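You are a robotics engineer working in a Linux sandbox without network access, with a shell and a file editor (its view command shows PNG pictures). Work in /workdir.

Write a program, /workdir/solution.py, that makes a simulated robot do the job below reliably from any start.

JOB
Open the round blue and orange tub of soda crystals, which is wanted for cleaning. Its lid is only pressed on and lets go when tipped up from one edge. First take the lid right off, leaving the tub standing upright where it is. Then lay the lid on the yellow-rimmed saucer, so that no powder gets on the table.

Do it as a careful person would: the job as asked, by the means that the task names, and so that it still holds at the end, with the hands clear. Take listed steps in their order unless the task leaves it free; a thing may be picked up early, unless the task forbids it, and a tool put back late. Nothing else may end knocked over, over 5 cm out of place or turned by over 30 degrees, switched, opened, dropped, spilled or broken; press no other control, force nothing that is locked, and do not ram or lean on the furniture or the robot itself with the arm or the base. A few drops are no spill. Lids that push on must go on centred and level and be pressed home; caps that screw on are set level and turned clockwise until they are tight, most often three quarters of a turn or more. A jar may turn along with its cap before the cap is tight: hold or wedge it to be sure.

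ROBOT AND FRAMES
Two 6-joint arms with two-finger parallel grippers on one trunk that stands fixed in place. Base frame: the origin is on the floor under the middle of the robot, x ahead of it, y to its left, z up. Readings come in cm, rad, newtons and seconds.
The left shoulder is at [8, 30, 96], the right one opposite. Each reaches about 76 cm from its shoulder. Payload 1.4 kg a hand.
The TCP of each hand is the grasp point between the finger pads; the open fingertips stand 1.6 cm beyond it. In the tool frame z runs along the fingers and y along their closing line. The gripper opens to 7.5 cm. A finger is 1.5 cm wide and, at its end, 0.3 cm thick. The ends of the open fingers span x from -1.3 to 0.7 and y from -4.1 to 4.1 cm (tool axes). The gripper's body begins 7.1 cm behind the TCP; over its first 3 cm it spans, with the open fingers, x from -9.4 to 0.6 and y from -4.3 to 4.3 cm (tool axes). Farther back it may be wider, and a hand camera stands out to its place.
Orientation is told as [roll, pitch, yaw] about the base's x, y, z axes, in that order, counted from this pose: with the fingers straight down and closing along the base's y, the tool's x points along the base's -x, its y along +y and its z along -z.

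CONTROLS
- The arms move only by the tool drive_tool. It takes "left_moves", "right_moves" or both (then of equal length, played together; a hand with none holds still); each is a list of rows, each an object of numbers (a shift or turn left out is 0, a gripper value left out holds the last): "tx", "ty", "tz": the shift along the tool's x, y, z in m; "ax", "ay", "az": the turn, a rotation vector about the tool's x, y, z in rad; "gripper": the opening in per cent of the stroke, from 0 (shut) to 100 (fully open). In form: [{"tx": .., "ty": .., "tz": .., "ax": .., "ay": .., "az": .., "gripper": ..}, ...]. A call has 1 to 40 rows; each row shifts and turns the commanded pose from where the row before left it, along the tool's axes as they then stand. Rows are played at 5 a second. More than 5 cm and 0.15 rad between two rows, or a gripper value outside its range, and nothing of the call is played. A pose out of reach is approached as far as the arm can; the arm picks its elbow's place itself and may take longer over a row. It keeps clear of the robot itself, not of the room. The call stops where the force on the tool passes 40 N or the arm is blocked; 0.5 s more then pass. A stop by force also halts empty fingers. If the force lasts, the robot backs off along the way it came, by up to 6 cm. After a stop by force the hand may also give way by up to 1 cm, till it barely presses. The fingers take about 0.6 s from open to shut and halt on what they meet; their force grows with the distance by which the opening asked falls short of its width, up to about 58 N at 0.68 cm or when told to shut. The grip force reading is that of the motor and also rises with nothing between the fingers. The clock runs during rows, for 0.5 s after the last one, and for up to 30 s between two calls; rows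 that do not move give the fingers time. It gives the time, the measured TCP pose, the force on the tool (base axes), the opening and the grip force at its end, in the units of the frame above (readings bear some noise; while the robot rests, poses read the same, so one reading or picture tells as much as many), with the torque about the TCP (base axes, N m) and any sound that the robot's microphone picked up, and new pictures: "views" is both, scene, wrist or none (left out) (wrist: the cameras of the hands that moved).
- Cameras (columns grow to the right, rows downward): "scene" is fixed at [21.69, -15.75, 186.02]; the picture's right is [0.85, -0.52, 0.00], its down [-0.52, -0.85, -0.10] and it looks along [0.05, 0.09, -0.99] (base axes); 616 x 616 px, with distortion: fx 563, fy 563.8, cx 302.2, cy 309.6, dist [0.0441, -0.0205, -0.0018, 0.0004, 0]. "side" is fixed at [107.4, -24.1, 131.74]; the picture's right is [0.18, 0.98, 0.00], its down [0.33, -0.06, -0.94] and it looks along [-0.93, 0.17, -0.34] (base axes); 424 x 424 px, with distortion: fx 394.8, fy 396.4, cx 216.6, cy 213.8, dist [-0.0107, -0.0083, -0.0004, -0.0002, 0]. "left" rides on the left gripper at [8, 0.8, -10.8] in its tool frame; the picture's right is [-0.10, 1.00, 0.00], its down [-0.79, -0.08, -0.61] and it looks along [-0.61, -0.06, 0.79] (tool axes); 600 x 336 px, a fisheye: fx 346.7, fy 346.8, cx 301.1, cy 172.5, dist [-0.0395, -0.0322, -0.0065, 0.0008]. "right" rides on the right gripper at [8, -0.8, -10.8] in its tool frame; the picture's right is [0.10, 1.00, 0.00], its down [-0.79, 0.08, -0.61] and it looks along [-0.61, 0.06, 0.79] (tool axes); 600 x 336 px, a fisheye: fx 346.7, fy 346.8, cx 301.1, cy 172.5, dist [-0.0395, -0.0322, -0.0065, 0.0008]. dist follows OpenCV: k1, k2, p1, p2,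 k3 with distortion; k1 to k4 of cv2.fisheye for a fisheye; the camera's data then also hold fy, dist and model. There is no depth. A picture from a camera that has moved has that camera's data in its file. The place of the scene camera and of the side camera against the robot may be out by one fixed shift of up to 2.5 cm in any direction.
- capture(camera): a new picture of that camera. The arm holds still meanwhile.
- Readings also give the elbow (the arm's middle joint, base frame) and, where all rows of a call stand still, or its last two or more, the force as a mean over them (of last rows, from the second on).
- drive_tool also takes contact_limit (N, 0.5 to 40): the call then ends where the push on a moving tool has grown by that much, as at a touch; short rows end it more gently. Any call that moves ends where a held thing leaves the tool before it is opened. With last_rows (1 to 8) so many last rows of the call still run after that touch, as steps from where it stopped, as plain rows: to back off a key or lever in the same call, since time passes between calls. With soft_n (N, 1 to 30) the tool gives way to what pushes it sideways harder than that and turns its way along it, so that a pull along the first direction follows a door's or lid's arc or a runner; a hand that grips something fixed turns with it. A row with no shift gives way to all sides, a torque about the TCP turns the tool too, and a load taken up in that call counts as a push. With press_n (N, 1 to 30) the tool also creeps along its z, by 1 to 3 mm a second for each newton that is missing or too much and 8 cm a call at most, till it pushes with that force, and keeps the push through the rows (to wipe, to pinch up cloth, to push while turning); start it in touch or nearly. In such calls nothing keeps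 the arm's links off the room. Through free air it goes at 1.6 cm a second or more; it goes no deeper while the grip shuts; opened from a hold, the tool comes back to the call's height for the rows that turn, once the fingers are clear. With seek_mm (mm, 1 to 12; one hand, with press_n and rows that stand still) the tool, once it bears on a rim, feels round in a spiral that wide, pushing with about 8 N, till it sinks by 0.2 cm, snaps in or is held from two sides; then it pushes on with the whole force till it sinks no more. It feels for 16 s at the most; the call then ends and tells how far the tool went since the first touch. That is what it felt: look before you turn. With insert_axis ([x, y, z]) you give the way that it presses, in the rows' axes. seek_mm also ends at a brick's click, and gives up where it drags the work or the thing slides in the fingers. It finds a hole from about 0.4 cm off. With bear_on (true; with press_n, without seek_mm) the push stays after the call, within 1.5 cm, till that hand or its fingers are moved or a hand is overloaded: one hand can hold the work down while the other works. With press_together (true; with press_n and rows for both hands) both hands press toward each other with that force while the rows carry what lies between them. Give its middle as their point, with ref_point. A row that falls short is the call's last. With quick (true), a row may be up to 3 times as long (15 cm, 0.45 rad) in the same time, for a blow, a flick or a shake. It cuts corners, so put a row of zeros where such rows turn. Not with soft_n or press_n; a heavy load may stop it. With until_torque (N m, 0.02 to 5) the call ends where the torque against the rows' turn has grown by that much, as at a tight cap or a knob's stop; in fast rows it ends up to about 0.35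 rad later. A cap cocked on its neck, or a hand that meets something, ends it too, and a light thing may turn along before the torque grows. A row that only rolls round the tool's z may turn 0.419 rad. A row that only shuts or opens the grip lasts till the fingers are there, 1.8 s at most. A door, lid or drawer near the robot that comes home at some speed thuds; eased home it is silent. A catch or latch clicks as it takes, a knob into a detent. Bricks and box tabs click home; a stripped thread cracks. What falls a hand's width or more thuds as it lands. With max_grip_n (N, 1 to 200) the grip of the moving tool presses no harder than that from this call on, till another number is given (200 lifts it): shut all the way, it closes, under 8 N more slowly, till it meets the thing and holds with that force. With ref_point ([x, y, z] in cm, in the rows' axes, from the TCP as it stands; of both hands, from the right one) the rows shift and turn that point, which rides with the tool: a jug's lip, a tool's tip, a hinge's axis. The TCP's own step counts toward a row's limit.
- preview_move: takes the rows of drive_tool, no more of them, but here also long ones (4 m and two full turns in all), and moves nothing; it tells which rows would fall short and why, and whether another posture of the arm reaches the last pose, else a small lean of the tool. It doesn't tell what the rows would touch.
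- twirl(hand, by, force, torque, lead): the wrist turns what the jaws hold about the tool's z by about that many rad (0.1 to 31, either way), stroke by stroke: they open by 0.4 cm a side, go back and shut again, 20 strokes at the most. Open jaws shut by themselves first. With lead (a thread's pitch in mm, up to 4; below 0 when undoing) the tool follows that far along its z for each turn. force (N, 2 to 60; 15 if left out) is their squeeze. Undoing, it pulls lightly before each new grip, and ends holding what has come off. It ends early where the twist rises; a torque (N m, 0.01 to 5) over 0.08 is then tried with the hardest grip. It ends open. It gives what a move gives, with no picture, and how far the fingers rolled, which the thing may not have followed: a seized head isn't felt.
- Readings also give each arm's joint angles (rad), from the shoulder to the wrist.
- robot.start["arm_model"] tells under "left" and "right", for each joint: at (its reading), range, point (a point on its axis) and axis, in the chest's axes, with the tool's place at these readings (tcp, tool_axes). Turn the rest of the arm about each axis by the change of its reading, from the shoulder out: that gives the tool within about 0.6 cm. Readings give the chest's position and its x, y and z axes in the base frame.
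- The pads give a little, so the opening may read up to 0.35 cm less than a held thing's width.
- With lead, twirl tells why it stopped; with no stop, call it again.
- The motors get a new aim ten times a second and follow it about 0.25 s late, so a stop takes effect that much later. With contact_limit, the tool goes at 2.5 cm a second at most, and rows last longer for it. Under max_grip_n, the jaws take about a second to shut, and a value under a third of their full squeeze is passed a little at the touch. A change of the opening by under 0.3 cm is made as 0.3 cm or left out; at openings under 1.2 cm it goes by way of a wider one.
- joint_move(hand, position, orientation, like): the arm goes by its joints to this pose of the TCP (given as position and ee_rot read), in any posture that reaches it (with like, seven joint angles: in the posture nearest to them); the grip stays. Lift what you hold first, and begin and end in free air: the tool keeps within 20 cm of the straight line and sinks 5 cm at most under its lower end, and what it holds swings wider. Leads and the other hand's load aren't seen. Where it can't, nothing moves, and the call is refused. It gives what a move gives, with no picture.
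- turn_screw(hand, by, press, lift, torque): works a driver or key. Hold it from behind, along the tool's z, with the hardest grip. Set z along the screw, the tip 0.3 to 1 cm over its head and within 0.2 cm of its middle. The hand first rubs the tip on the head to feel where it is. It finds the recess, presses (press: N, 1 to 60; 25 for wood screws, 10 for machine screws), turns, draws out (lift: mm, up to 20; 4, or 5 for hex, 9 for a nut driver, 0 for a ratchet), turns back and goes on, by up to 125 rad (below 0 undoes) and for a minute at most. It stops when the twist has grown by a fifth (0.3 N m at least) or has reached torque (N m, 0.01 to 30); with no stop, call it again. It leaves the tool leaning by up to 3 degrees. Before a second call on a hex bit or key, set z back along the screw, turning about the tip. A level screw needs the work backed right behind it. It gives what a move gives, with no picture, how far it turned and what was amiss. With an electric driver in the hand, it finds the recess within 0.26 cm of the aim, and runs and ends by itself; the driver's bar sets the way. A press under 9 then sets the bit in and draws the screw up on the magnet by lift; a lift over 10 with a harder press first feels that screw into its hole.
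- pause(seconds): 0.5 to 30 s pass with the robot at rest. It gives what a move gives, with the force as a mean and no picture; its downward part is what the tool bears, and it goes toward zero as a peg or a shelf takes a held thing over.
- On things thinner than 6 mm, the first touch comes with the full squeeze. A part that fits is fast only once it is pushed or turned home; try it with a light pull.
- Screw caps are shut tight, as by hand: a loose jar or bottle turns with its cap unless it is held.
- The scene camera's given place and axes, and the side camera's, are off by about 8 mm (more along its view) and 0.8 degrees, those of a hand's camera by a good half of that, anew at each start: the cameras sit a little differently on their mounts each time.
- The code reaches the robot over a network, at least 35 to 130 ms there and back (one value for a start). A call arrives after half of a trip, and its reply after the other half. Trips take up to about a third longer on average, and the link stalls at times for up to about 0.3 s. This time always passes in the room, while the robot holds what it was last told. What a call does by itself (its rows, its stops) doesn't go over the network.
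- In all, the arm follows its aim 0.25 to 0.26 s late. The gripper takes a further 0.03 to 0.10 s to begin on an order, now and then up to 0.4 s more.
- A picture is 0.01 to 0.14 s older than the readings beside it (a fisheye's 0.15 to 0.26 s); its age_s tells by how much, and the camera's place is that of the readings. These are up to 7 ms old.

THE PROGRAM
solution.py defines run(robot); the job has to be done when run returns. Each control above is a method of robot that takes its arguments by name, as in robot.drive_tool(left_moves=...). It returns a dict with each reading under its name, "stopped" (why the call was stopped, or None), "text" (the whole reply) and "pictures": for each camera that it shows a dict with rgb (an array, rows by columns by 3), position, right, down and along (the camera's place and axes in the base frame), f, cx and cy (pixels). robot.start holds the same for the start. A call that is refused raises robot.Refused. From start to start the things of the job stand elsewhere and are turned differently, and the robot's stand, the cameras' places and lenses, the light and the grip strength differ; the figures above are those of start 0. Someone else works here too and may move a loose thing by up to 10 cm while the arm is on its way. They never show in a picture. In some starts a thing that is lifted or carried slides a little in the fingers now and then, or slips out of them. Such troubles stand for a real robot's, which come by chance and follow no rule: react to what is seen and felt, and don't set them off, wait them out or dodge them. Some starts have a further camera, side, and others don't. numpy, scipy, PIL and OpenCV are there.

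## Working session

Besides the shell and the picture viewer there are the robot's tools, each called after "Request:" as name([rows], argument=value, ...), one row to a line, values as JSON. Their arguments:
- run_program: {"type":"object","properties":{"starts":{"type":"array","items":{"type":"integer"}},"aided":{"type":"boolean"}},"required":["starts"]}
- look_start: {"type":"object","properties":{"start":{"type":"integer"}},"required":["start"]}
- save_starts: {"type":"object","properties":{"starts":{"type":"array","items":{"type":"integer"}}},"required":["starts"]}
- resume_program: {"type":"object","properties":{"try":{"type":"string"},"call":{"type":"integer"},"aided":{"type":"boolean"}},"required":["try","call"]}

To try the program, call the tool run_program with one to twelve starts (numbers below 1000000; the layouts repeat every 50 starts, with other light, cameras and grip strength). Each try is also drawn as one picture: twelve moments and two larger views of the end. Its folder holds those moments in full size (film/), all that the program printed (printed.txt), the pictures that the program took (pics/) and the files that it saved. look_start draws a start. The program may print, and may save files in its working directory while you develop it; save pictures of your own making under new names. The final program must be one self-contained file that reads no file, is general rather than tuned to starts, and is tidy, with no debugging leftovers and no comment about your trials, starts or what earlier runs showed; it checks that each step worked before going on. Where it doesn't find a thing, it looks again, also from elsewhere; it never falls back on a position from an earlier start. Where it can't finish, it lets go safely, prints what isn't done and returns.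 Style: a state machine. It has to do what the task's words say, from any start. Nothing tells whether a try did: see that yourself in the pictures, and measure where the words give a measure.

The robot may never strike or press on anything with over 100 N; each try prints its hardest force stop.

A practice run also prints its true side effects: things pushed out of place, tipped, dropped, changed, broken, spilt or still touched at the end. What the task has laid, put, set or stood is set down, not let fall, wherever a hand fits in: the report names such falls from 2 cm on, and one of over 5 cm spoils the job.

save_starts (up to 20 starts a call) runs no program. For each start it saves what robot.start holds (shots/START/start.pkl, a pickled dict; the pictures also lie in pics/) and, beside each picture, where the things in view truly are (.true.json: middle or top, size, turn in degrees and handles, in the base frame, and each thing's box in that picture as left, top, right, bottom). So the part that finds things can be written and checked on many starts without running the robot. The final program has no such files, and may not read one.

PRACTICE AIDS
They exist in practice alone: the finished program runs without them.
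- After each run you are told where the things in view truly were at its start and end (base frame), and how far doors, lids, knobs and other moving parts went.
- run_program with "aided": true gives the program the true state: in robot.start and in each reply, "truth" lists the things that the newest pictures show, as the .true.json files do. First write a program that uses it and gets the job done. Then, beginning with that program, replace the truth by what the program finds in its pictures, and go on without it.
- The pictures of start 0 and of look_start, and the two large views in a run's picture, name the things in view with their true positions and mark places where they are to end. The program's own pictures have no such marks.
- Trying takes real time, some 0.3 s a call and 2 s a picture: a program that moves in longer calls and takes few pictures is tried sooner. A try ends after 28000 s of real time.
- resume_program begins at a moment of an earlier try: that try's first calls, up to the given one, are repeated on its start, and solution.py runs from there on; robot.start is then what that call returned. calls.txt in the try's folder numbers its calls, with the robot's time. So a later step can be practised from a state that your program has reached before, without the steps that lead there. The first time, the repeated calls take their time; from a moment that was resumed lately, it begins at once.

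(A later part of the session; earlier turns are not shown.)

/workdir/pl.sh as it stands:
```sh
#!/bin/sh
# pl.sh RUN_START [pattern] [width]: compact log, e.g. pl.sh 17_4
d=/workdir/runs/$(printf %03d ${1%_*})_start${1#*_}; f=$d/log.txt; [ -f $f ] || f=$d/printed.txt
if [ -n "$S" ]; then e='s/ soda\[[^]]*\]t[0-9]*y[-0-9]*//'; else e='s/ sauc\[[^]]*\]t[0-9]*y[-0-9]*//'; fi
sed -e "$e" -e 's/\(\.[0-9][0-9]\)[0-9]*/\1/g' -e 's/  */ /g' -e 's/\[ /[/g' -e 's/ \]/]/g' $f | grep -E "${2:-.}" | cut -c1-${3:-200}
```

```bash
cd /workdir && ./pl.sh 67_2202 . 210 | sed -n 1,140p
```

```text
soda[67.5,-23.2,94.0]t0y-27 lid[67.5,-23.2,99.2]t0y-27
survey
 #1 t4 | l [33.79 30.17 107.19] e[0.02 0.1 0.18] w7.50 F[3 0 3] m0.17 | r [33.38 -29.95 106.7] e[-0.4 -0.07 -0.31] w7.50 F[-3 0 -4] m0.19 soda[67.5,-23.2,94.0]t0y-27 lid[67.5,-23.2,99.2]t0y-27
 #4 cap scene soda[67.5,-23.2,94.0]t0y-27 lid[67.5,-23.2,99.2]t0y-27
 discs [(array([67.5, -24.]), 6.0, 1.39, 54), (array([58.5, 1.]), 6.5, 0.82, 9)]
sight_tub
 PLAN [67.46 -23.5 96.55] [57.98 0.6 87.35] left in -85 hd -65 dip -4 s0.98 off[0. 0. 0.] | right in 57 hd 57 dip 36 s0.00 off[0. 0. 0.] [np.float64(2.9), np.float64(0.4)]
 #5 t12 | l [64.97 -12.87 106.51] e[0.12 0.29 0.46] w7.50 F[-3 2 0] m0.63 | r [57.92 -30.7 104.17] e[-0.4 0.12 0.12] w7.50 F[-5 2 -3] m0.20 soda[67.5,-23.2,94.0]t0y-27 lid[67.5,-23.2,99.2]t0y-27
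 #6 cap left soda[67.5,-23.2,94.0]t0y-27 lid[67.5,-23.2,99.2]t0y-27
 fit tub [66.94 -24.33 102.71] d[0.09 -1.45 -0.4] n[-5.96 1.59] 158 0.89
 locate [66.52 -24.21 102.21]
 #7 cap right soda[67.5,-23.2,94.0]t0y-27 lid[67.5,-23.2,99.2]t0y-27
 fit tub [68.2 -22.81 99.53] d[0.3 -0.05 0.03] n[-0.4 -0.11] 249 0.78
 fit tub [68.2 -22.81 99.53] d[-1.42 -1.13 1.42] n[-0.4 -0.11] 248 0.78
 fit tub [68.2 -22.81 99.53] d[-3.33 -2.21 2.47] n[-0.39 -0.12] 247 0.77
 fit tub [68.08 -22.87 99.58] d[3.15 1.67 -1.08] n[-0.17 -0.3] 232 0.74
 locate [68.17 -22.82 99.44]
 PLAN [67.46 -23.5 96.55] [57.98 0.6 87.35] left in -85 hd -65 dip -4 s0.98 off[-0.94 -0.71 5.66] | right in 57 hd 57 dip 32 s0.00 off[0.71 0.68 2.89] [np.float64(2.5), np.float64(1.1)]
 #8 t18 | l [64.3 -13.78 110.49] e[0.39 0.1 -1.2] w0.39 F[3 -1 0] m0.64 | r [57.93 -28.65 106.18] e[-0.03 -0.08 -0.74] w7.50 F[5 -2 3] m0.22 soda[67.5,-23.2,94.0]t0y-27 lid[67.5,-23.2,99.2]t0y-27
 #9 cap left soda[67.5,-23.2,94.0]t0y-27 lid[67.5,-23.2,99.2]t0y-27
 fit tub [67.3 -24.25 102.91] d[-0.03 -0.2 0.03] n[-6.01 1.69] 347 0.95
 locate [66.47 -24.02 102.34]
 #10 cap right soda[67.5,-23.2,94.0]t0y-27 lid[67.5,-23.2,99.2]t0y-27
 fit tub [68.29 -22.63 99.56] d[-0.56 -0.21 0.33] n[-0.36 -0.14] 281 0.87
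 locate [68.24 -22.64 99.48]
 #11 t22 | l [66.17 -15.8 99.94] e[-0.04 0.2 0.36] w0.39 F[-7 4 2] m0.44 | r [64.58 -28.56 96.] e[-0.07 -0.01 0.4] w7.50 F[-5 3 -2] m0.23 soda[67.5,-23.2,94.0]t0y-27 lid[67.5,-23.2,99.2]t0y-27
clamp
 #12 cap left soda[67.5,-23.2,94.0]t0y-27 lid[67.5,-23.2,99.2]t0y-27
 fit tub [66.04 -24.37 102.69] d[-0.17 -0.42 0.09] n[-5.72 1.2] 108 0.79
 fit tub [66.04 -24.37 102.69] d[0.07 -0.19 -0.18] n[-5.72 1.19] 107 0.78
 fit tub [64.08 -23.14 102.73] d[-0.21 -0.3 0.09] n[-7.2 6.17] 72 0.60
 fit tub [67.39 -25.3 102.] d[0.68 -3.39 -0.26] n[-4.01 -8.44] 64 0.44
 locate [66.3 -24.42 102.51]
 #13 t24 | l [66.07 -16.92 100.47] e[-0.19 0.27 1.01] w0.39 F[-7 5 2] m0.36 soda[67.5,-23.2,94.0]t0y-27 lid[67.5,-23.2,99.2]t0y-27
 #14 cap right soda[67.5,-23.2,94.0]t0y-27 lid[67.5,-23.2,99.2]t0y-27
 fit tub [67.99 -22.65 99.81] d[-0.23 -0. 0.3] n[0.26 0.15] 115 0.85
 locate [67.97 -22.66 99.85]
 #15 t26 | r [64.65 -27.91 95.84] e[-0. -0.35 0.59] w7.50 F[-7 0 -1] m0.15 soda[67.5,-23.2,94.0]t0y-27 lid[67.5,-23.2,99.2]t0y-27
 #16 t27 | l [66.32 -17.77 99.62] e[-0. 0.35 0.74] w0.39 F[-9 6 2] m0.26 | r [65.2 -26.77 96.16] e[-0.24 -0.16 0.43] w7.50 F[-8 1 -2] m0.13 soda[67.5,-23.2,94.0]t0y-27 lid[67.5,-23.2,99.2]t0y-27
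 #17 t28 | l [66.29 -17.99 100.26] e[0.12 0.11 -1.11] w0.39 F[-10 7 1] m0.24 soda[67.5,-23.2,94.0]t0y-27 lid[67.5,-23.2,99.2]t0y-27
 #18 t30 | l [66.6 -18.4 100.9] e[0.28 0.59 1.45] w0.38 F[-8 7 2] m0.16 | r [65.47 -26.3 96.07] e[-0.27 -0.26 0.49] w7.50 F[-4 0 0] m0.10 soda[67.6,-23.3,94.0]t0y-28 lid[67.6,-23.3,99.2]t0y-28
 #19 t31 | l [66.8 -18.16 100.43] e[0.11 0.07 0.45] w0.39 F[3 -1 0] m0.16 soda[67.6,-23.3,94.0]t0y-28 lid[67.6,-23.3,99.2]t0y-28
ease
 #20 t32 | l [66.49 -18.56 100.31] e[1.08 1.17 0.53] w0.38 F[5 -1 0] m0.16 | r [65.49 -26.13 95.77] e[0.3 -1.89 0.59] w7.50 F[6 -5 2] m0.09 soda[67.6,-23.3,94.0]t0y-28 lid[67.6,-23.3,99.2]t0y-28
 #21 t33 | l [66.38 -18.7 100.36] e[2.26 2.46 0.74] w0.36 F[13 -5 -2] m0.16 | r [65.5 -25.96 95.61] e[0.91 -3.47 0.81] w7.50 F[5 -7 2] m0.09 soda[67.6,-23.3,94.0]t0y-28 lid[67.6,-23.3,99.2]t0y-28
 SQUEEZE 6.0 [(array([-4., -2., -2.]), 0.66), (array([-0., 6., -2.]), 0.5)]
 #22 t35 | l [64.33 -17.43 99.88] e[2.09 2. 0.28] w0.36 F[7 -2 -2] m0.53 | r [64.32 -24.55 93.93] e[1.69 -3.58 -0.86] w7.50 F[7 -7 0] m0.41 soda[66.6,-22.0,94.0]t0y-22 lid[66.6,-22.0,99.2]t0y-22
 #23 t36 | l [64.54 -16.84 99.55] e[-0.2 -0.25 -0.39] w0.39 F[7 -5 -2] m0.58 | r [64.02 -24.83 94.3] e[0.11 -0.41 -1.27] w7.50 F[-7 1 -4] m0.40 soda[66.5,-21.9,94.0]t0y-22 lid[66.5,-21.9,99.2]t0y-22
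 #24 t38 | l [64.57 -16.86 99.66] e[-0.02 -0.06 -1.73] w0.39 F[-3 2 -1] m0.58 | r [63.93 -25.13 96.29] e[-0.05 -0.2 -1.3] w7.50 F[6 -1 0] m0.38 soda[66.5,-21.9,94.0]t0y-23 lid[66.5,-21.9,99.2]t0y-23
 #25 t39 | l [64.54 -16.83 99.84] e[0.04 -0.04 -2.02] w0.39 F[-3 1 0] m0.57 soda[66.5,-21.9,94.0]t0y-23 lid[66.5,-21.9,99.2]t0y-23
 #26 t41 | l [64.75 -14.45 99.95] e[-0.02 -0.19 -1.31] w0.39 F[5 -3 -2] m0.64 | r [62.72 -27.65 95.79] e[0.34 0.06 -0.8] w7.50 F[6 -2 1] m0.43 soda[66.5,-21.9,94.0]t0y-23 lid[66.5,-21.9,99.2]t0y-23
sight_tub
 PLAN [67.46 -23.5 96.55] [57.98 0.6 87.35] left in -95 hd -75 dip -4 s0.98 off[-2.47 0.23 5.96] | right in 55 hd 55 dip 36 s0.00 off[-0.8 1.99 3.3] [np.float64(1.8), np.float64(0.0)]
 #27 t44 | l [64.2 -12.81 111.48] e[0. -0.17 -0.52] w7.48 F[-1 2 -1] m0.46 | r [57. -27.91 106.8] e[0.27 -0.18 -0.54] w7.50 F[6 -2 4] m0.23 soda[66.5,-21.9,94.0]t0y-23 lid[66.5,-21.9,99.2]t0y-23
 #28 cap left soda[66.5,-21.9,94.0]t0y-23 lid[66.5,-21.9,99.2]t0y-23
 fit tub [66.67 -22.8 102.61] d[-0.12 -0.86 -0.45] n[-6.25 1.91] 309 0.91
 locate [65.67 -22.5 102.07]
 #29 cap right soda[66.5,-21.9,94.0]t0y-23 lid[66.5,-21.9,99.2]t0y-23
 fit tub [67.18 -21.23 99.54] d[-0.05 -0.12 0.06] n[-0.38 -0.09] 293 0.91
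 locate [67.14 -21.24 99.47]
 PLAN [67.46 -23.5 96.55] [57.98 0.6 87.35] left in -90 hd -70 dip -4 s0.98 off[-1.79 1.01 5.52] | right in 60 hd 60 dip 32 s0.00 off[-0.32 2.26 2.92] [np.float64(1.0), np.float64(1.0)]
 #30 t47 | l [64.39 -11.94 110.35] e[0.44 0.03 -1.2] w0.41 F[8 -3 -1] m0.54 | r [57.19 -27.65 106.56] e[-0.07 -0.11 -0.39] w7.50 F[1 0 0] m0.25 soda[66.5,-21.9,94.0]t0y-23 lid[66.5,-21.9,99.2]t0y-23
 #31 cap left soda[66.5,-21.9,94.0]t0y-23 lid[66.5,-21.9,99.2]t0y-23
 fit tub [66.29 -23.1 102.71] d[0.18 0.44 0.23] n[-6.16 1.74] 347 0.94
 locate [65.44 -22.86 102.21]
 #32 cap right soda[66.5,-21.9,94.0]t0y-23 lid[66.5,-21.9,99.2]t0y-23
 fit tub [67.24 -21.21 99.53] d[0.36 0.23 -0.16] n[-0.33 -0.17] 290 0.90
 locate [67.2 -21.23 99.45]
 #33 t51 | l [66.01 -14.69 99.99] e[0.07 0.19 0.45] w0.41 F[-7 5 1] m0.45 | r [63.69 -27.31 95.87] e[-0.08 -0.01 0.46] w7.50 F[-7 3 -1] m0.22 soda[66.5,-21.9,94.0]t0y-23 lid[66.5,-21.9,99.2]t0y-23
clamp
 #34 cap left soda[66.5,-21.9,94.0]t0y-23 lid[66.5,-21.9,99.2]t0y-23
 fit tub [65. -23.04 102.54] d[-0.19 -0.26 0.15] n[-5.82 1.42] 104 0.78
 fit tub [65. -23.04 102.54] d[0.14 -0.04 -0.02] n[-5.82 1.42] 104 0.78
 fit tub [65. -23.04 102.54] d[0.27 -2.46 0.41] n[-5.83 1.44] 104 0.78
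 fit tub [62.32 -20.85 102.44] d[-0.52 0.61 0.21] n[-7.15 7.71] 69 0.61
 locate [65.25 -23.11 102.42]
 #35 t52 | l [65.8 -15.86 100.28] e[-0.02 0.06 0.82] w0.41 F[-8 4 1] m0.38 soda[66.5,-21.9,94.0]t0y-23 lid[66.5,-21.9,99.2]t0y-23
 #36 cap right soda[66.5,-21.9,94.0]t0y-23 lid[66.5,-21.9,99.2]t0y-23
 fit tub [66.91 -21.29 99.79] d[-0.27 -0.04 0.3] n[0.25 -0.03] 116 0.85
 locate [66.89 -21.28 99.8]
 #37 t54 | r [63.88 -26.55 95.73] e[-0.05 -0.23 0.25] w7.50 F[10 -3 3] m0.18 soda[66.5,-21.9,94.0]t0y-23 lid[66.5,-21.9,99.2]t0y-23
 #38 t55 | l [65.84 -16.6 100.21] e[0.01 0.18 0.74] w0.41 F[-5 4 1] m0.32 | r [63.87 -25.49 95.55] e[-0.4 -0.05 -0.03] w7.50 F[-2 0 0] m0.19 soda[66.5,-21.9,94.0]t0y-23 lid[66.5,-21.9,99.2]t0y-23
 #39 t56 | r [64.22 -25.79 95.75] e[-0.1 0.12 0.54] w7.50 F[-10 4 -3] m0.14 soda[66.5,-21.9,94.0]t0y-23 lid[66.5,-21.9,99.2]t0y-23
 #40 t57 | r [64.25 -25.56 95.49] e[-0.08 -0.09 -1.] w7.50 F[3 0 0] m0.15 soda[66.5,-21.9,94.0]t0y-23 lid[66.5,-21.9,99.2]t0y-23
 #41 t58 | r [64.21 -25.82 96.8] e[-0.04 0.07 -0.65] w7.50 F[0 1 -1] m0.13 soda[66.5,-21.9,94.0]t0y-23 lid[66.5,-21.9,99.2]t0y-23
 #42 t60 | l [66.23 -17.06 100.13] e[0.4 0.65 0.79] w0.41 F[-8 7 1] m0.26 | r [64.76 -25.33 96.65] e[-0.41 -0.54 0.87] w7.50 F[0 -2 3] m0.11 soda[66.6,-21.8,94.0]t0y-24 lid[66.6,-21.8,99.2]t0y-24
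 #43 t61 | r [64.77 -25.4 95.83] e[-0.02 -0.12 0.62] w7.50 F[1 -1 2] m0.09 soda[66.6,-21.8,94.0]t0y-24 lid[66.6,-21.8,99.2]t0y-24
 #44 t62 | l [66.08 -17.26 100.15] e[1.61 1.98 0.95] w0.39 F[1 4 0] m0.25 | r [64.68 -24.86 95.35] e[0.38 -1.28 0.46] w7.50 F[-2 -2 1] m0.09 soda[66.6,-21.8,94.0]t0y-24 lid[66.6,-21.8,99.2]t0y-24
 #45 t63 | l [65.92 -17.46 100.19] e[2.84 3.26 1.11] w0.39 F[6 2 1] m0.25 | r [64.72 -24.74 95.05] e[0.91 -2.81 0.47] w7.50 F[-8 -1 -2] m0.11 soda[66.6,-21.9,94.0]t0y-24 lid[66.6,-21.9,99.2]t0y-24
 #46 t64 | l [65.83 -17.6 100.23] e[4.17 4.56 1.31] w0.38 F[5 6 0] m0.25 | r [64.7 -24.57 95.14] e[1.09 -4.47 -0.82] w7.50 F[-3 -6 -2] m0.11 soda[66.6,-21.9,94.0]t0y-24 lid[66.6,-21.9,99.2]t0y-24
 #47 t64 | l [65.68 -17.84 100.23] e[5.47 5.71 1.45] w0.38 F[-2 13 0] m0.25 | r [64.7 -24.48 95.2] e[1.57 -6.05 -1.03] w7.50 F[9 -13 2] m0.09 soda[66.6,-21.9,94.0]t0y-24 lid[66.6,-21.9,99.2]t0y-24
 SQUEEZE 12.0 [(array([-0., -11., -1.]), 0.86), (array([0., 11., 1.]), 0.63)]
pry
 #48 STOP stopped in row 2 (left hand): the arm was blocked (hand on something outside); the commanded pose is now the measured one []
 #48 t66 | l [66.25 -17.21 100.38] e[-0. -0.01 -0.12] w0.97 F[-5 4 0] m0.26 soda[66.6,-22.0,94.0]t0y-24 lid[66.6,-22.0,99.2]t0y-24
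! pry: stopped in row 2 (left hand): the arm was blocked (hand on s
recover
 #49 t67 | l [66.26 -17.18 100.47] e[0.01 0.02 -0.03] w0.48 F[-6 5 1] m0.26 soda[66.6,-22.0,94.0]t0y-24 lid[66.6,-22.0,99.2]t0y-24
 #50 t68 | r [64.81 -25.02 94.9] e[0.02 0.03 0.01] w7.50 F[1 0 0] m0.09 soda[66.6,-22.0,94.0]t0y-24 lid[66.6,-22.0,99.2]t0y-24
 #51 t69 | r [64.76 -25.08 95.31] e[-0.02 0.11 -1.26] w7.50 F[7 -2 -1] m0.11 soda[66.6,-22.0,94.0]t0y-24 lid[66.6,-22.0,99.2]t0y-24
 #52 t71 | r [64.73 -25.03 95.78] e[-0.02 -0.19 -1.54] w7.50 F[4 -2 -1] m0.10 soda[66.6,-22.0,94.0]t0y-24 lid[66.6,-22.0,99.2]t0y-24
 #53 t72 | l [65.35 -15.26 99.68] e[-0.46 -0.64 -0.98] w0.48 F[-3 2 1] m0.47 | r [63.21 -26.61 96.32] e[-0.08 0.62 -0.72] w7.50 F[7 -2 1] m0.22 soda[66.6,-22.0,94.0]t0y-24 lid[66.6,-22.0,99.2]t0y-24
survey
 #54 t78 | l [34.79 30.45 107.17] e[0.98 0.42 0.15] w0.48 F[1 -1 0] m0.20 | r [34. -29.96 107.13] e[0.2 -0.14 0.11] w7.50 F[2 0 2] m0.19 soda[66.6,-22.0,94.0]t0y-24 lid[66.6,-22.0,99.2]t0y-24
 #57 cap scene soda[66.6,-22.0,94.0]t0y-24 lid[66.6,-22.0,99.2]t0y-24
 discs [(array([66.5, -22.8]), 6.0, 1.4, 58), (array([58.8, 0.8]), 6.75, 0.81, 12)]
sight_tub
 PLAN [66.47 -22.27 96.55] [58.25 0.33 87.35] left in -105 hd -69 dip -1 s0.98 off[-1.22 -0.83 5.87] | right in 45 hd 45 dip 36 s0.00 off[0.42 0.99 3.25] [np.float64(3.4), np.float64(0.0)]
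 #58 t87 | l [63.02 -10. 114.17] e[0.03 0.49 0.35] w7.50 F[0 0 0] m0.56 | r [54.59 -28.58 108.99] e[-0.3 0.01 0.19] w7.50 F[-9 3 -7] m0.29 soda[66.6,-22.0,94.0]t0y-24 lid[66.6,-22.0,99.2]t0y-24
 #59 cap left soda[66.6,-22.0,94.0]t0y-24 lid[66.6,-22.0,99.2]t0y-24
 fit tub [67.04 -23.14 102.65] d[-0.19 -0.27 -0.21] n[-6.22 1.46] 328 0.95
 locate [65.75 -22.84 101.95]
 #60 cap right soda[66.6,-22.0,94.0]t0y-24 lid[66.6,-22.0,99.2]t0y-24
 fit tub [67.48 -21.69 99.41] d[-0.34 -0.1 0.16] n[-0.24 -0.08] 286 0.89
 locate [67.44 -21.7 99.34]
 PLAN [66.47 -22.27 96.55] [58.25 0.33 87.35] left in -105 hd -69 dip -1 s0.98 off[-0.72 -0.56 5.4] | right in 45 hd 45 dip 36 s0.00 off[0.97 0.57 2.8] [np.float64(3.9), np.float64(0.0)]
 #61 t90 | l [63.31 -10.08 113.5] e[-0.18 0.14 0.15] w0.46 F[-6 4 -1] m0.56 | r [55.08 -28.81 108.4] e[-0.35 0.18 0.07] w7.50 F[-4 1 -2] m0.28 soda[66.6,-22.0,94.0]t0y-24 lid[66.6,-22.0,99.2]t0y-24
 #62 cap left soda[66.6,-22.0,94.0]t0y-24 lid[66.6,-22.0,99.2]t0y-24
 fit tub [67.15 -22.97 102.58] d[0.2 -0.22 -0.18] n[-6.18 1.39] 327 0.95
 locate [65.94 -22.69 101.92]
 #63 cap right soda[66.6,-22.0,94.0]t0y-24 lid[66.6,-22.0,99.2]t0y-24
 fit tub [67.54 -21.66 99.41] d[-0.56 -0.35 0.32] n[-0.38 -0.22] 288 0.90
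 locate [67.48 -21.69 99.3]
 #64 t94 | l [68.39 -14.73 99.77] e[-0.17 0.24 0.82] w0.46 F[-8 5 0] m0.17 | r [62.77 -26.53 95.39] e[-0.03 0.15 0.53] w7.50 F[0 0 2] m0.57 soda[66.6,-22.0,94.0]t0y-24 lid[66.6,-22.0,99.2]t0y-24
clamp
 #65 cap left soda[66.6,-22.0,94.0]t0y-24 lid[66.6,-22.0,99.2]t0y-24
 fit tub [65.3 -23.36 102.26] d[-0.41 -0.72 0.43] n[-5.94 1.34] 98 0.81
 locate [65.56 -23.42 102.37]
 #66 t95 | l [68.03 -16.23 99.55] e[-0.02 0.19 0.79] w0.46 F[2 -1 -1] m0.10 soda[66.6,-22.0,94.0]t0y-24 lid[66.6,-22.0,99.2]t0y-24
 #67 t96 | l [68.01 -16.26 100.53] e[0.17 0.02 -0.23] w0.46 F[2 -2 0] m0.09 soda[66.6,-22.0,94.0]t0y-24 lid[66.6,-22.0,99.2]t0y-24
 #68 t97 | l [68.04 -16.15 99.46] e[0.13 0.06 -0.99] w0.46 F[10 -6 -3] m0.11 soda[66.6,-22.0,94.0]t0y-24 lid[66.6,-22.0,99.2]t0y-24
 #69 t98 | l [67.95 -16.22 100.21] e[0.13 0.12 -1.39] w0.46 F[4 -3 -1] m0.11 soda[66.6,-22.0,94.0]t0y-24 lid[66.6,-22.0,99.2]t0y-24
 #70 cap left soda[66.6,-22.0,94.0]t0y-24 lid[66.6,-22.0,99.2]t0y-24
 fit tub [65.35 -23.36 102.5] d[0.01 0.01 0.23] n[-6.03 1.42] 97 0.80
 locate [65.59 -23.42 102.59]
 #71 cap right soda[66.6,-22.0,94.0]t0y-24 lid[66.6,-22.0,99.2]t0y-24
 fit tub [67.16 -21.57 99.86] d[-0.29 0.14 0.51] n[-0.18 -0.37] 94 0.75
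 fit tub [67.16 -21.57 99.86] d[1.29 0.03 -0.04] n[-0.18 -0.36] 95 0.76
 fit tub [69.05 -19.7 98.27] d[0.65 0.44 0.65] n[-3.89 -5.61] 47 0.34
 fit tub [67.16 -21.56 99.85] d[-0.97 -1.14 -0.17] n[-0.19 -0.33] 96 0.76
```

```bash
cd /workdir && ./pl.sh 67_2202 . 230 | sed -n '141,215p' | grep -v "^ fit"; cat dev/dbg.py | head -80
```

```text
 locate [67.17 -21.53 99.81]
 #72 t100 | r [62.73 -25.93 95.64] e[-0.23 -0.3 0.15] w7.50 F[-6 0 -2] m0.58 soda[66.6,-22.0,94.0]t0y-24 lid[66.6,-22.0,99.2]t0y-24
 #73 cap right soda[66.6,-22.0,94.0]t0y-24 lid[66.6,-22.0,99.2]t0y-24
 locate [67.12 -21.25 99.8]
 #74 t102 | l [67.66 -17.1 100.83] e[-0.06 0.24 1.09] w0.46 F[6 -3 0] m0.07 | r [63.51 -24.69 95.86] e[-0.38 -0.14 0.28] w7.50 F[-6 0 -2] m0.59 soda[66.6,-22.0,94.0]t0y-24 lid[66.6,-22.0,99.2]t0y-24
 #75 t104 | l [67.83 -16.95 100.61] e[-0.11 0.17 1.32] w0.46 F[3 -1 2] m0.07 soda[66.6,-22.0,94.0]t0y-24 lid[66.6,-22.0,99.2]t0y-24
 #76 t104 | l [67.67 -17.09 99.63] e[-0.03 0.28 0.58] w0.46 F[-3 2 0] m0.08 soda[66.6,-22.0,94.0]t0y-24 lid[66.6,-22.0,99.2]t0y-24
 #77 t105 | l [67.78 -16.93 99.62] e[-0.18 0.13 0.78] w0.46 F[-4 2 1] m0.08 soda[66.6,-22.0,94.0]t0y-24 lid[66.6,-22.0,99.2]t0y-24
 #78 t107 | l [67.69 -17.86 99.21] e[0.17 0.39 0.35] w0.46 F[-3 4 0] m0.02 | r [63.89 -24.49 95.5] e[-0.35 -0.39 0.09] w7.50 F[-7 -1 -1] m0.59 soda[66.7,-22.0,94.0]t0y-24 lid[66.7,-22.0,99.2]t0y-24
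 #79 t108 | l [67.78 -17.78 99.69] e[0.15 0.14 -1.01] w0.46 F[-2 1 -1] m0.01 soda[66.7,-22.0,94.0]t0y-24 lid[66.7,-22.0,99.2]t0y-24
 #80 t110 | l [67.76 -17.81 99.77] e[0.19 0.13 -1.65] w0.46 F[-2 2 -2] m0.01 soda[66.7,-22.0,94.0]t0y-24 lid[66.7,-22.0,99.2]t0y-24
 #81 t111 | l [67.75 -17.78 99.86] e[0.24 0.16 -1.84] w0.46 F[8 -4 -2] m0.01 soda[66.7,-22.0,94.0]t0y-24 lid[66.7,-22.0,99.2]t0y-24
 #82 t112 | l [67.61 -18. 102.3] e[1.79 1.84 0.63] w0.45 F[-7 8 4] m-0.02 | r [63.86 -24.25 95.34] e[-0.05 -1.77 0.2] w7.50 F[-1 -4 1] m0.59 soda[66.6,-21.9,94.0]t0y-23 lid[66.6,-21.9,99.2]t0y-23
 #83 STOP stopped in row 1 (left hand): the force on the tool passed its limit at 40 N (the readings are from after the stop); the commanded pose is now the measured one []
 #83 t113 | l [67.86 -17.95 99.73] e[0.01 0.02 -0.03] w0.46 F[-3 3 -1] m-0.01 | r [63.86 -24.38 95.14] e[-0.01 0.02 -0.01] w7.50 F[1 0 0] m0.60 soda[66.6,-21.9,94.0]t0y-23 lid[66.6,-21.9,99.2]t0y-23
! clamp: stopped in row 1 (left hand): the force on the tool passed i
recover
 #84 t114 | l [67.93 -17.89 99.7] e[0.08 0.08 -0.06] w0.46 F[-5 4 1] m-0.01 soda[66.6,-21.9,94.0]t0y-23 lid[66.6,-21.9,99.2]t0y-23
 #85 t115 | r [63.85 -24.45 95.15] e[-0.01 -0.05 0.] w7.50 F[0 0 0] m0.60 soda[66.6,-21.9,94.0]t0y-23 lid[66.6,-21.9,99.2]t0y-23
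 #86 t116 | l [67.87 -17.73 98.94] e[-0.04 -0.02 -0.61] w0.46 F[8 -5 -2] m-0.00 | r [63.77 -24.59 95.4] e[-0.09 -0.03 -0.96] w7.50 F[2 0 -1] m0.59 soda[66.7,-21.9,94.0]t0y-23 lid[66.7,-21.9,99.2]t0y-23
 #87 STOP stopped in row 5 (left hand): the force on the tool passed its limit at 40 N (the readings are from after the stop); the commanded pose is now the measured one []
 #87 t118 | l [67.86 -17.88 97.22] e[-0.03 -0. 0.] w0.46 F[9 -5 -3] m-0.01 | r [63.8 -24.6 95.55] e[0.01 0.03 -0.01] w7.50 F[2 0 0] m0.59 soda[66.7,-21.9,94.0]t0y-23 lid[66.7,-21.9,99.2]t0y-23
! recover: stopped in row 5 (left hand): the force on the tool passed i
recover
survey
 #88 t126 | l [33.82 29.99 107.49] e[-0. -0.04 0.46] w0.46 F[2 0 3] m0.19 | r [34.08 -29.94 107.04] e[0.29 -0.08 0.02] w7.50 F[3 -1 3] m0.19 soda[68.1,-15.5,94.0]t0y-10 lid[68.1,-15.5,99.2]t0y-10
 #91 cap scene soda[68.1,-15.5,94.0]t0y-10 lid[68.1,-15.5,99.2]t0y-10
 discs [(array([68., -16.]), 6.0, 1.31, 41), (array([58.5, 1.]), 6.5, 0.81, 9)]
sight_tub
 PLAN [67.95 -15.64 96.55] [57.98 0.6 87.35] left in -90 hd -70 dip -4 s0.98 off[0. 0. 6.04] | right in 60 hd 60 dip 32 s0.00 off[0. 0. 3.25] [np.float64(0.8), np.float64(0.7)]
 #92 t135 | l [66.28 -4.98 112.3] e[0.02 0.12 0.22] w7.50 F[-6 3 -1] m0.47 | r [57.86 -22.27 107.29] e[-0.22 -0.33 0.01] w7.50 F[-10 0 -7] m0.17 soda[68.1,-15.5,94.0]t0y-10 lid[68.1,-15.5,99.2]t0y-10
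 #93 cap left soda[68.1,-15.5,94.0]t0y-10 lid[68.1,-15.5,99.2]t0y-10
 locate [67.15 -16.52 101.82]
 #94 cap right soda[68.1,-15.5,94.0]t0y-10 lid[68.1,-15.5,99.2]t0y-10
 locate [68.72 -14.91 99.52]
 PLAN [67.95 -15.64 96.55] [57.98 0.6 87.35] left in -105 hd -75 dip -2 s0.98 off[-0.79 -0.89 5.27] | right in 45 hd 45 dip 36 s0.00 off[0.77 0.73 2.97] [np.float64(1.5), np.float64(0.0)]
 #95 t138 | l [66.08 -6.07 112.01] e[-0.29 -0.19 0.67] w0.39 F[-8 3 -1] m0.39 | r [58.14 -20.09 106.26] e[-0.1 0.06 -0.74] w7.50 F[-3 -1 -2] m0.24 soda[68.1,-15.5,94.0]t0y-10 lid[68.1,-15.5,99.2]t0y-10
 #96 cap left soda[68.1,-15.5,94.0]t0y-10 lid[68.1,-15.5,99.2]t0y-10
 locate [67.33 -16.28 101.74]
 #97 cap right soda[68.1,-15.5,94.0]t0y-10 lid[68.1,-15.5,99.2]t0y-10
 locate [68.81 -15.08 99.54]
 #98 t142 | l [69.9 -8.45 99.57] e[-0.09 0.17 0.83] w0.39 F[-8 4 1] m0.20 | r [63.72 -20.09 95.63] e[-0.26 -0.05 0.78] w7.50 F[-4 0 1] m0.63 soda[68.1,-15.5,94.0]t0y-10 lid[68.1,-15.5,99.2]t0y-10
clamp
 #99 cap left soda[68.1,-15.5,94.0]t0y-10 lid[68.1,-15.5,99.2]t0y-10
 locate [67.08 -17.06 102.12]
 #100 t143 | l [69.32 -10.23 99.75] e[-0.13 -0.03 -0.28] w0.39 F[-2 2 0] m0.17 soda[68.1,-15.5,94.0]t0y-10 lid[68.1,-15.5,99.2]t0y-10
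 #101 cap left soda[68.1,-15.5,94.0]t0y-10 lid[68.1,-15.5,99.2]t0y-10
 locate [67.13 -16.96 102.22]
 #102 cap right soda[68.1,-15.5,94.0]t0y-10 lid[68.1,-15.5,99.2]t0y-10
 locate [68.66 -15.01 99.84]
 #103 t145 | r [64.34 -19.3 95.5] e[-0.15 -0.16 0.48] w7.50 F[-7 -1 -1] m0.64 soda[68.1,-15.5,94.0]t0y-10 lid[68.1,-15.5,99.2]t0y-10
 #104 t146 | r [64.49 -19.34 95.98] e[-0.28 -0.03 -1.28] w7.50 F[-1 1 -2] m0.63 soda[68.1,-15.5,94.0]t0y-10 lid[68.1,-15.5,99.2]t0y-10
 #105 t147 | l [69.28 -10.69 100.73] e[-0.08 0.18 1.2] w0.39 F[-9 4 2] m0.14 | r [65. -18.6 96.59] e[-0.07 -0.1 1.04] w7.50 F[-5 0 0] m0.64 soda[68.1,-15.5,94.0]t0y-10 lid[68.1,-15.5,99.2]t0y-10
 #106 t148 | l [69.39 -10.61 98.3] e[-0.14 0.04 0.08] w0.39 F[3 0 0] m0.17 | r [64.91 -18.79 95.46] e[-0.13 -0.04 0.85] w7.50 F[0 1 1] m0.64 soda[68.1,-15.5,94.0]t0y-10 lid[68.1,-15.5,99.2]t0y-10
 #107 t150 | l [69.34 -10.65 100.78] e[0.08 0.04 -0.39] w0.39 F[-7 4 -1] m0.14 | r [64.81 -18.59 95.61] e[-0.14 -0.31 -0.62] w7.50 F[-3 0 -2] m0.64 soda[68.1,-15.5,94.0]t0y-10 lid[68.1,-15.5,99.2]t0y-10
 #108 t151 | l [69.32 -10.64 99.07] e[-0.03 0.15 0.16] w0.39 F[-1 0 1] m0.16 | r [65.27 -18.61 96.29] e[-0.18 0.04 -0.15] w7.50 F[-4 -1 -1] m0.64 soda[68.1,-15.5,94.0]t0y-10 lid[68.1,-15.5,99.2]t0y-10
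 #109 t153 | l [69.32 -11.26 99.55] e[0.2 0.55 0.34] w0.39 F[-10 6 2] m0.13 | r [65.39 -18.04 96.03] e[-0.29 -0.24 0.55] w7.50 F[-5 -1 0] m0.59 soda[68.2,-15.5,94.0]t0y-11 lid[68.2,-15.5,99.2]t0y-11
 #110 t154 | l [69.22 -11.48 99.64] e[1.6 2.22 0.48] w0.39 F[-2 4 0] m0.13 | r [65.38 -17.81 95.91] e[0.11 -1.65 0.7] w7.50 F[-4 -2 2] m0.59 soda[68.2,-15.5,94.0]t0y-11 lid[68.2,-15.5,99.2]t0y-11
 #111 t154 | l [69.12 -11.73 99.7] e[3.06 3.79 0.59] w0.38 F[12 2 0] m0.12 | r [65.39 -17.69 95.86] e[0.58 -3.14 0.91] w7.50 F[-6 -6 2] m0.59 soda[68.2,-15.5,94.0]t0y-11 lid[68.2,-15.5,99.2]t0y-11
 #112 t155 | l [69.04 -11.9 99.73] e[4.59 5.37 0.7] w0.38 F[12 5 -1] m0.11 | r [65.38 -17.56 95.82] e[1.05 -4.59 1.11] w7.50 F[-11 -8 0] m0.59 soda[68.2,-15.5,94.0]t0y-11 lid[68.2,-15.5,99.2]t0y-11
 #113 t156 | l [68.99 -11.98 99.64] e[5.36 6.14 0.64] w0.38 F[-12 16 3] m0.11 | r [65.43 -17.5 95.82] e[1.36 -5.3 1.23] w7.50 F[-9 -10 3] m0.58 soda[68.3,-15.5,94.0]t0y-11 lid[68.3,-15.5,99.2]t0y-11


# ------------------------------------------------ dev logging
import pickle, time
np.set_printoptions(precision=2, suppress=True, linewidth=200)
LAST = {}
_print = print; LOG = []
def print(*a):
    t = ' '.join(str(x) for x in a); LOG.append(t)
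    if t.startswith(('Not done', '!')): _print(t[:150])
def _truth(r):
    t = r.get('truth')
    if not t: return ''
    if isinstance(t, dict): t = t.get('things', t)
    LAST.update({x['name']: x for x in t}); T = {x['name']: x for x in t}
    return ' '.join(f"{k[:4]}{T[k]['centre']}t{T[k]['tilt']}y{T[k]['yaw']:.0f}" for k in ('soda crystals tub', 'lid', 'saucer') if k in T).replace(', ', ',')
class Spy:
    def __init__(s, robot): s.r = robot; s.start = robot.start; s.Refused = robot.Refused; s.n = 0
    def __getattr__(s, k): return getattr(s.r, k)
    def capture(s, **kw):
        r = s.r.capture(**kw); s.n += 1; print(f'  #{s.n} cap', kw['camera'], _truth(r)); return r
    def joint_move(s, **kw):
        s.n += 1; return s.r.joint_move(**kw)
    def drive_tool(s, **kw):
        r = s.r.drive_tool(**kw); s.n += 1; s.last = r; s.kw = kw
        snd = [l for l in r['text'].split('\n') if 'sound' in l.lower() or 'short' in l.lower()]
        if r['stopped'] or snd: print(f'  #{s.n} STOP', r['stopped'], snd)
        return r
JL = []
_drive = Arms.drive
def drive(s, paths, widths=None, **kw):
    before = {a: (a.aim.copy(), a.q.copy()) for a in paths}
    try: _drive(s, paths, widths, **kw)
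    finally:
        for a in paths: JL.append(dict(n=s.robot.n, hand=a.hand, aim0=before[a][0], q0=before[a][1], aim=a.aim.copy(), q=a.q.copy(), path=np.array(paths[a]), F=s.robot.last[a.hand + '_wrist_force']))
        r = s.robot.last; o = f"  #{s.robot.n} t{r['time_s']:.0f}"
        for a in paths:
            p, R = a.kin.pose(a.aim)
            o += f" | {a.hand[0]} {a.tip} e{a.position - p} w{a.width:.2f} F{np.round(r[a.hand + '_wrist_force']).astype(int)} m{a.kin.margin(a.q):.2f}"
        print(o, _truth(r))
Arms.drive = drive
def _pack(p):
    if not hasattr(p, 'pk'): p.pk = {**{k: v for k, v in p.__dict__.items() if k not in ('rgb', 'hidden', 'channels', 'darkest')}, 'rgb': cv2.imencode('.png', p.rgb.astype(np.uint8))[1], 'hidden': cv2.imencode('.png', p.hidden)[1]}
    return p.pk
_fit = fit_outline
FITS = []
def fit_outline(picture, outline, top, normal=UP, *aa, **kw):
    f = _fit(picture, outline, top, normal, *aa, **kw)
    print(f'     fit {outline.__name__[:-8] or 'tub'} {f.top} d{f.top - top} n{np.degrees(f.normal[:2])} {f.found} {f.share:.2f}')
    FITS.append(dict(n=ROBOT.n, outline=outline.__name__, seat=getattr(outline, '__self__', None) and (outline.__self__.shift, outline.__self__.slope), top=top, normal=normal, kw=kw, fit=(f.top, f.normal, f.found, f.share), pic=_pack(picture), truth=dict(LAST)))
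    return f
def _wrap(cls, name):
    g = getattr(cls, name)
    def h(*a, **k):
        v = g(*a, **k); print('     ' + name, v); return v
    setattr(cls, name, h)
_wrap(Arm, 'locate'); _wrap(Job, 'lid_gap')
def push_of(arm):
    G = np.column_stack([arm.kin.give(arm.q, e) for e in np.eye(3)]); w = 1 / FRICTION_LAG
    return np.linalg.lstsq(G * w[:, None], (arm.aim - arm.q) * w, rcond=None)[0]
_clamp = Job.press
def clamp(s, at):
    v = _clamp(s, at); SUM.extend('E' * (at.stroke == 0)); s.sq = s.squeeze; print('   SQUEEZE', s.sq, [(push_of(w.arm).round(0), round(float(w.arm.kin.strain(w.arm.q, w.arm.aim)), 2)) for w in s.ways]); return v
Job.press = clamp
_pry = Job.pry
SUM = []
def pry(s):
    v = _pry(s); print('   POPPED', s.lid_loose, s.sq); SUM.append(f"Q{s.sq:.0f}{'+' if s.lid_loose else '-'}"); return v
Job.pry = pry
_pc = plan_clamp
def _desc(a): return f"{a.arm.hand} in {np.degrees(azimuth_of(a.ahead)):.0f} hd {np.degrees(azimuth_of(a.axes[:,2])):.0f} dip {-np.degrees(np.arcsin(a.axes[2,2])):.0f} s{a.axes[2,1]:.2f} off{a.arm.offset}"
def plan_clamp(arms, layout, *a):
    r = _pc(arms, layout, *a); print('   PLAN', layout.tub, layout.saucer, _desc(r[0]), '|', _desc(r[1]), [round(w.hardship(layout), 1) for w in r]); return r
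_pp = plan_pinch
def plan_pinch(arms, layout, *a):
    r = _pp(arms, layout, *a); print('   PLAN', layout.tub, layout.saucer, _desc(r[0]), layout.seating.shift); return r
_fd = find_discs
def find_discs(p, *a):
    r = _fd(p, *a); print('     discs', [(d.centre[:2].round(1), round(float(d.radius), 2), round(float(d.score), 2), round(float(d.band))) for d in r]); return r
_seating = read_seating
```

```bash
cd /workdir && ls runs | sed 's/_.*//' | uniq -c | tail -22 | tr '\n' ' '; echo; for f in runs/0[5-6]*/log.txt; do n=$(grep -c "STOP" $f); if [ $n -gt 0 ]; then echo "$f: $(grep -A3 STOP $f | grep -E 'STOP|^!' | grep -v STOP | cut -c1-75 | tr '\n' '|')"; fi; done | tail -60
```

```text
     12 045      12 046      12 047       8 048      12 049      12 050      10 051      11 052      12 053      12 054      12 055       3 056      10 057       4 058       5 059      12 060      12 061       8 062       6 063      10 064      12 065      12 067 
runs/052_start304/log.txt: 
runs/052_start364/log.txt: ! draw: stopped in row 5 (right hand): the held thing left the tool;|
runs/054_start502/log.txt: ! pry: stopped in row 1 (left hand): the arm was blocked (hand on s|
runs/054_start507/log.txt: 
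runs/059_start146/log.txt: ! pry: stopped in row 1 (left hand): the arm was blocked (hand on s|! pry: stopped in row 1 (left hand): the arm was blocked (hand on s|
runs/059_start196/log.txt: ! pry: stopped in row 2 (left hand): the arm was blocked (hand on s|! pry: stopped in row 1 (left hand): the arm was blocked (hand on s|
runs/059_start94/log.txt: ! draw: stopped in row 5 (right hand): the held thing left the tool;|
runs/060_start146/log.txt: ! pry: stopped in row 2 (left hand): the arm was blocked (hand on s|
runs/061_start804/log.txt: ! var6 Q12+ lid off 18.9 z99.6 t6 n278|
runs/062_start100004/log.txt: ! sight_lid: a move has fallen short|
runs/062_start802/log.txt: ! pry: stopped in row 1 (left hand): the arm was blocked (hand on s|
runs/062_start821/log.txt: ! draw: stopped in row 4 (right hand): the held thing left the tool;|
runs/064_start2202/log.txt: ! pry: stopped in row 1 (left hand): the arm was blocked (hand on s|
runs/064_start2396/log.txt: ! pry: stopped in row 1 (left hand): the arm was blocked (hand on s|
runs/065_start2202/log.txt: ! pry: stopped in row 1 (left hand): the arm was blocked (hand on s|
runs/065_start3002/log.txt: ! pry: stopped in row 2 (left hand): the arm was blocked (hand on s|! pry: stopped in row 1 (left hand): the arm was blocked (hand on s|
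runs/065_start3003/log.txt: ! pry: stopped in row 1 (left hand): the arm was blocked (hand on s|
runs/065_start3007/log.txt: 
runs/065_start3021/log.txt: ! clamp: stopped in row 1 (right hand): the force on the tool passed |
runs/067_start2202/log.txt: ! pry: stopped in row 2 (left hand): the arm was blocked (hand on s|! clamp: stopped in row 1 (left hand): the force on the tool passed i|! recover: stopped in row 5 (left hand): the force on the tool passed i|! clamp: stopped in row 1 (left hand): the arm was blocked (hand on s|
```

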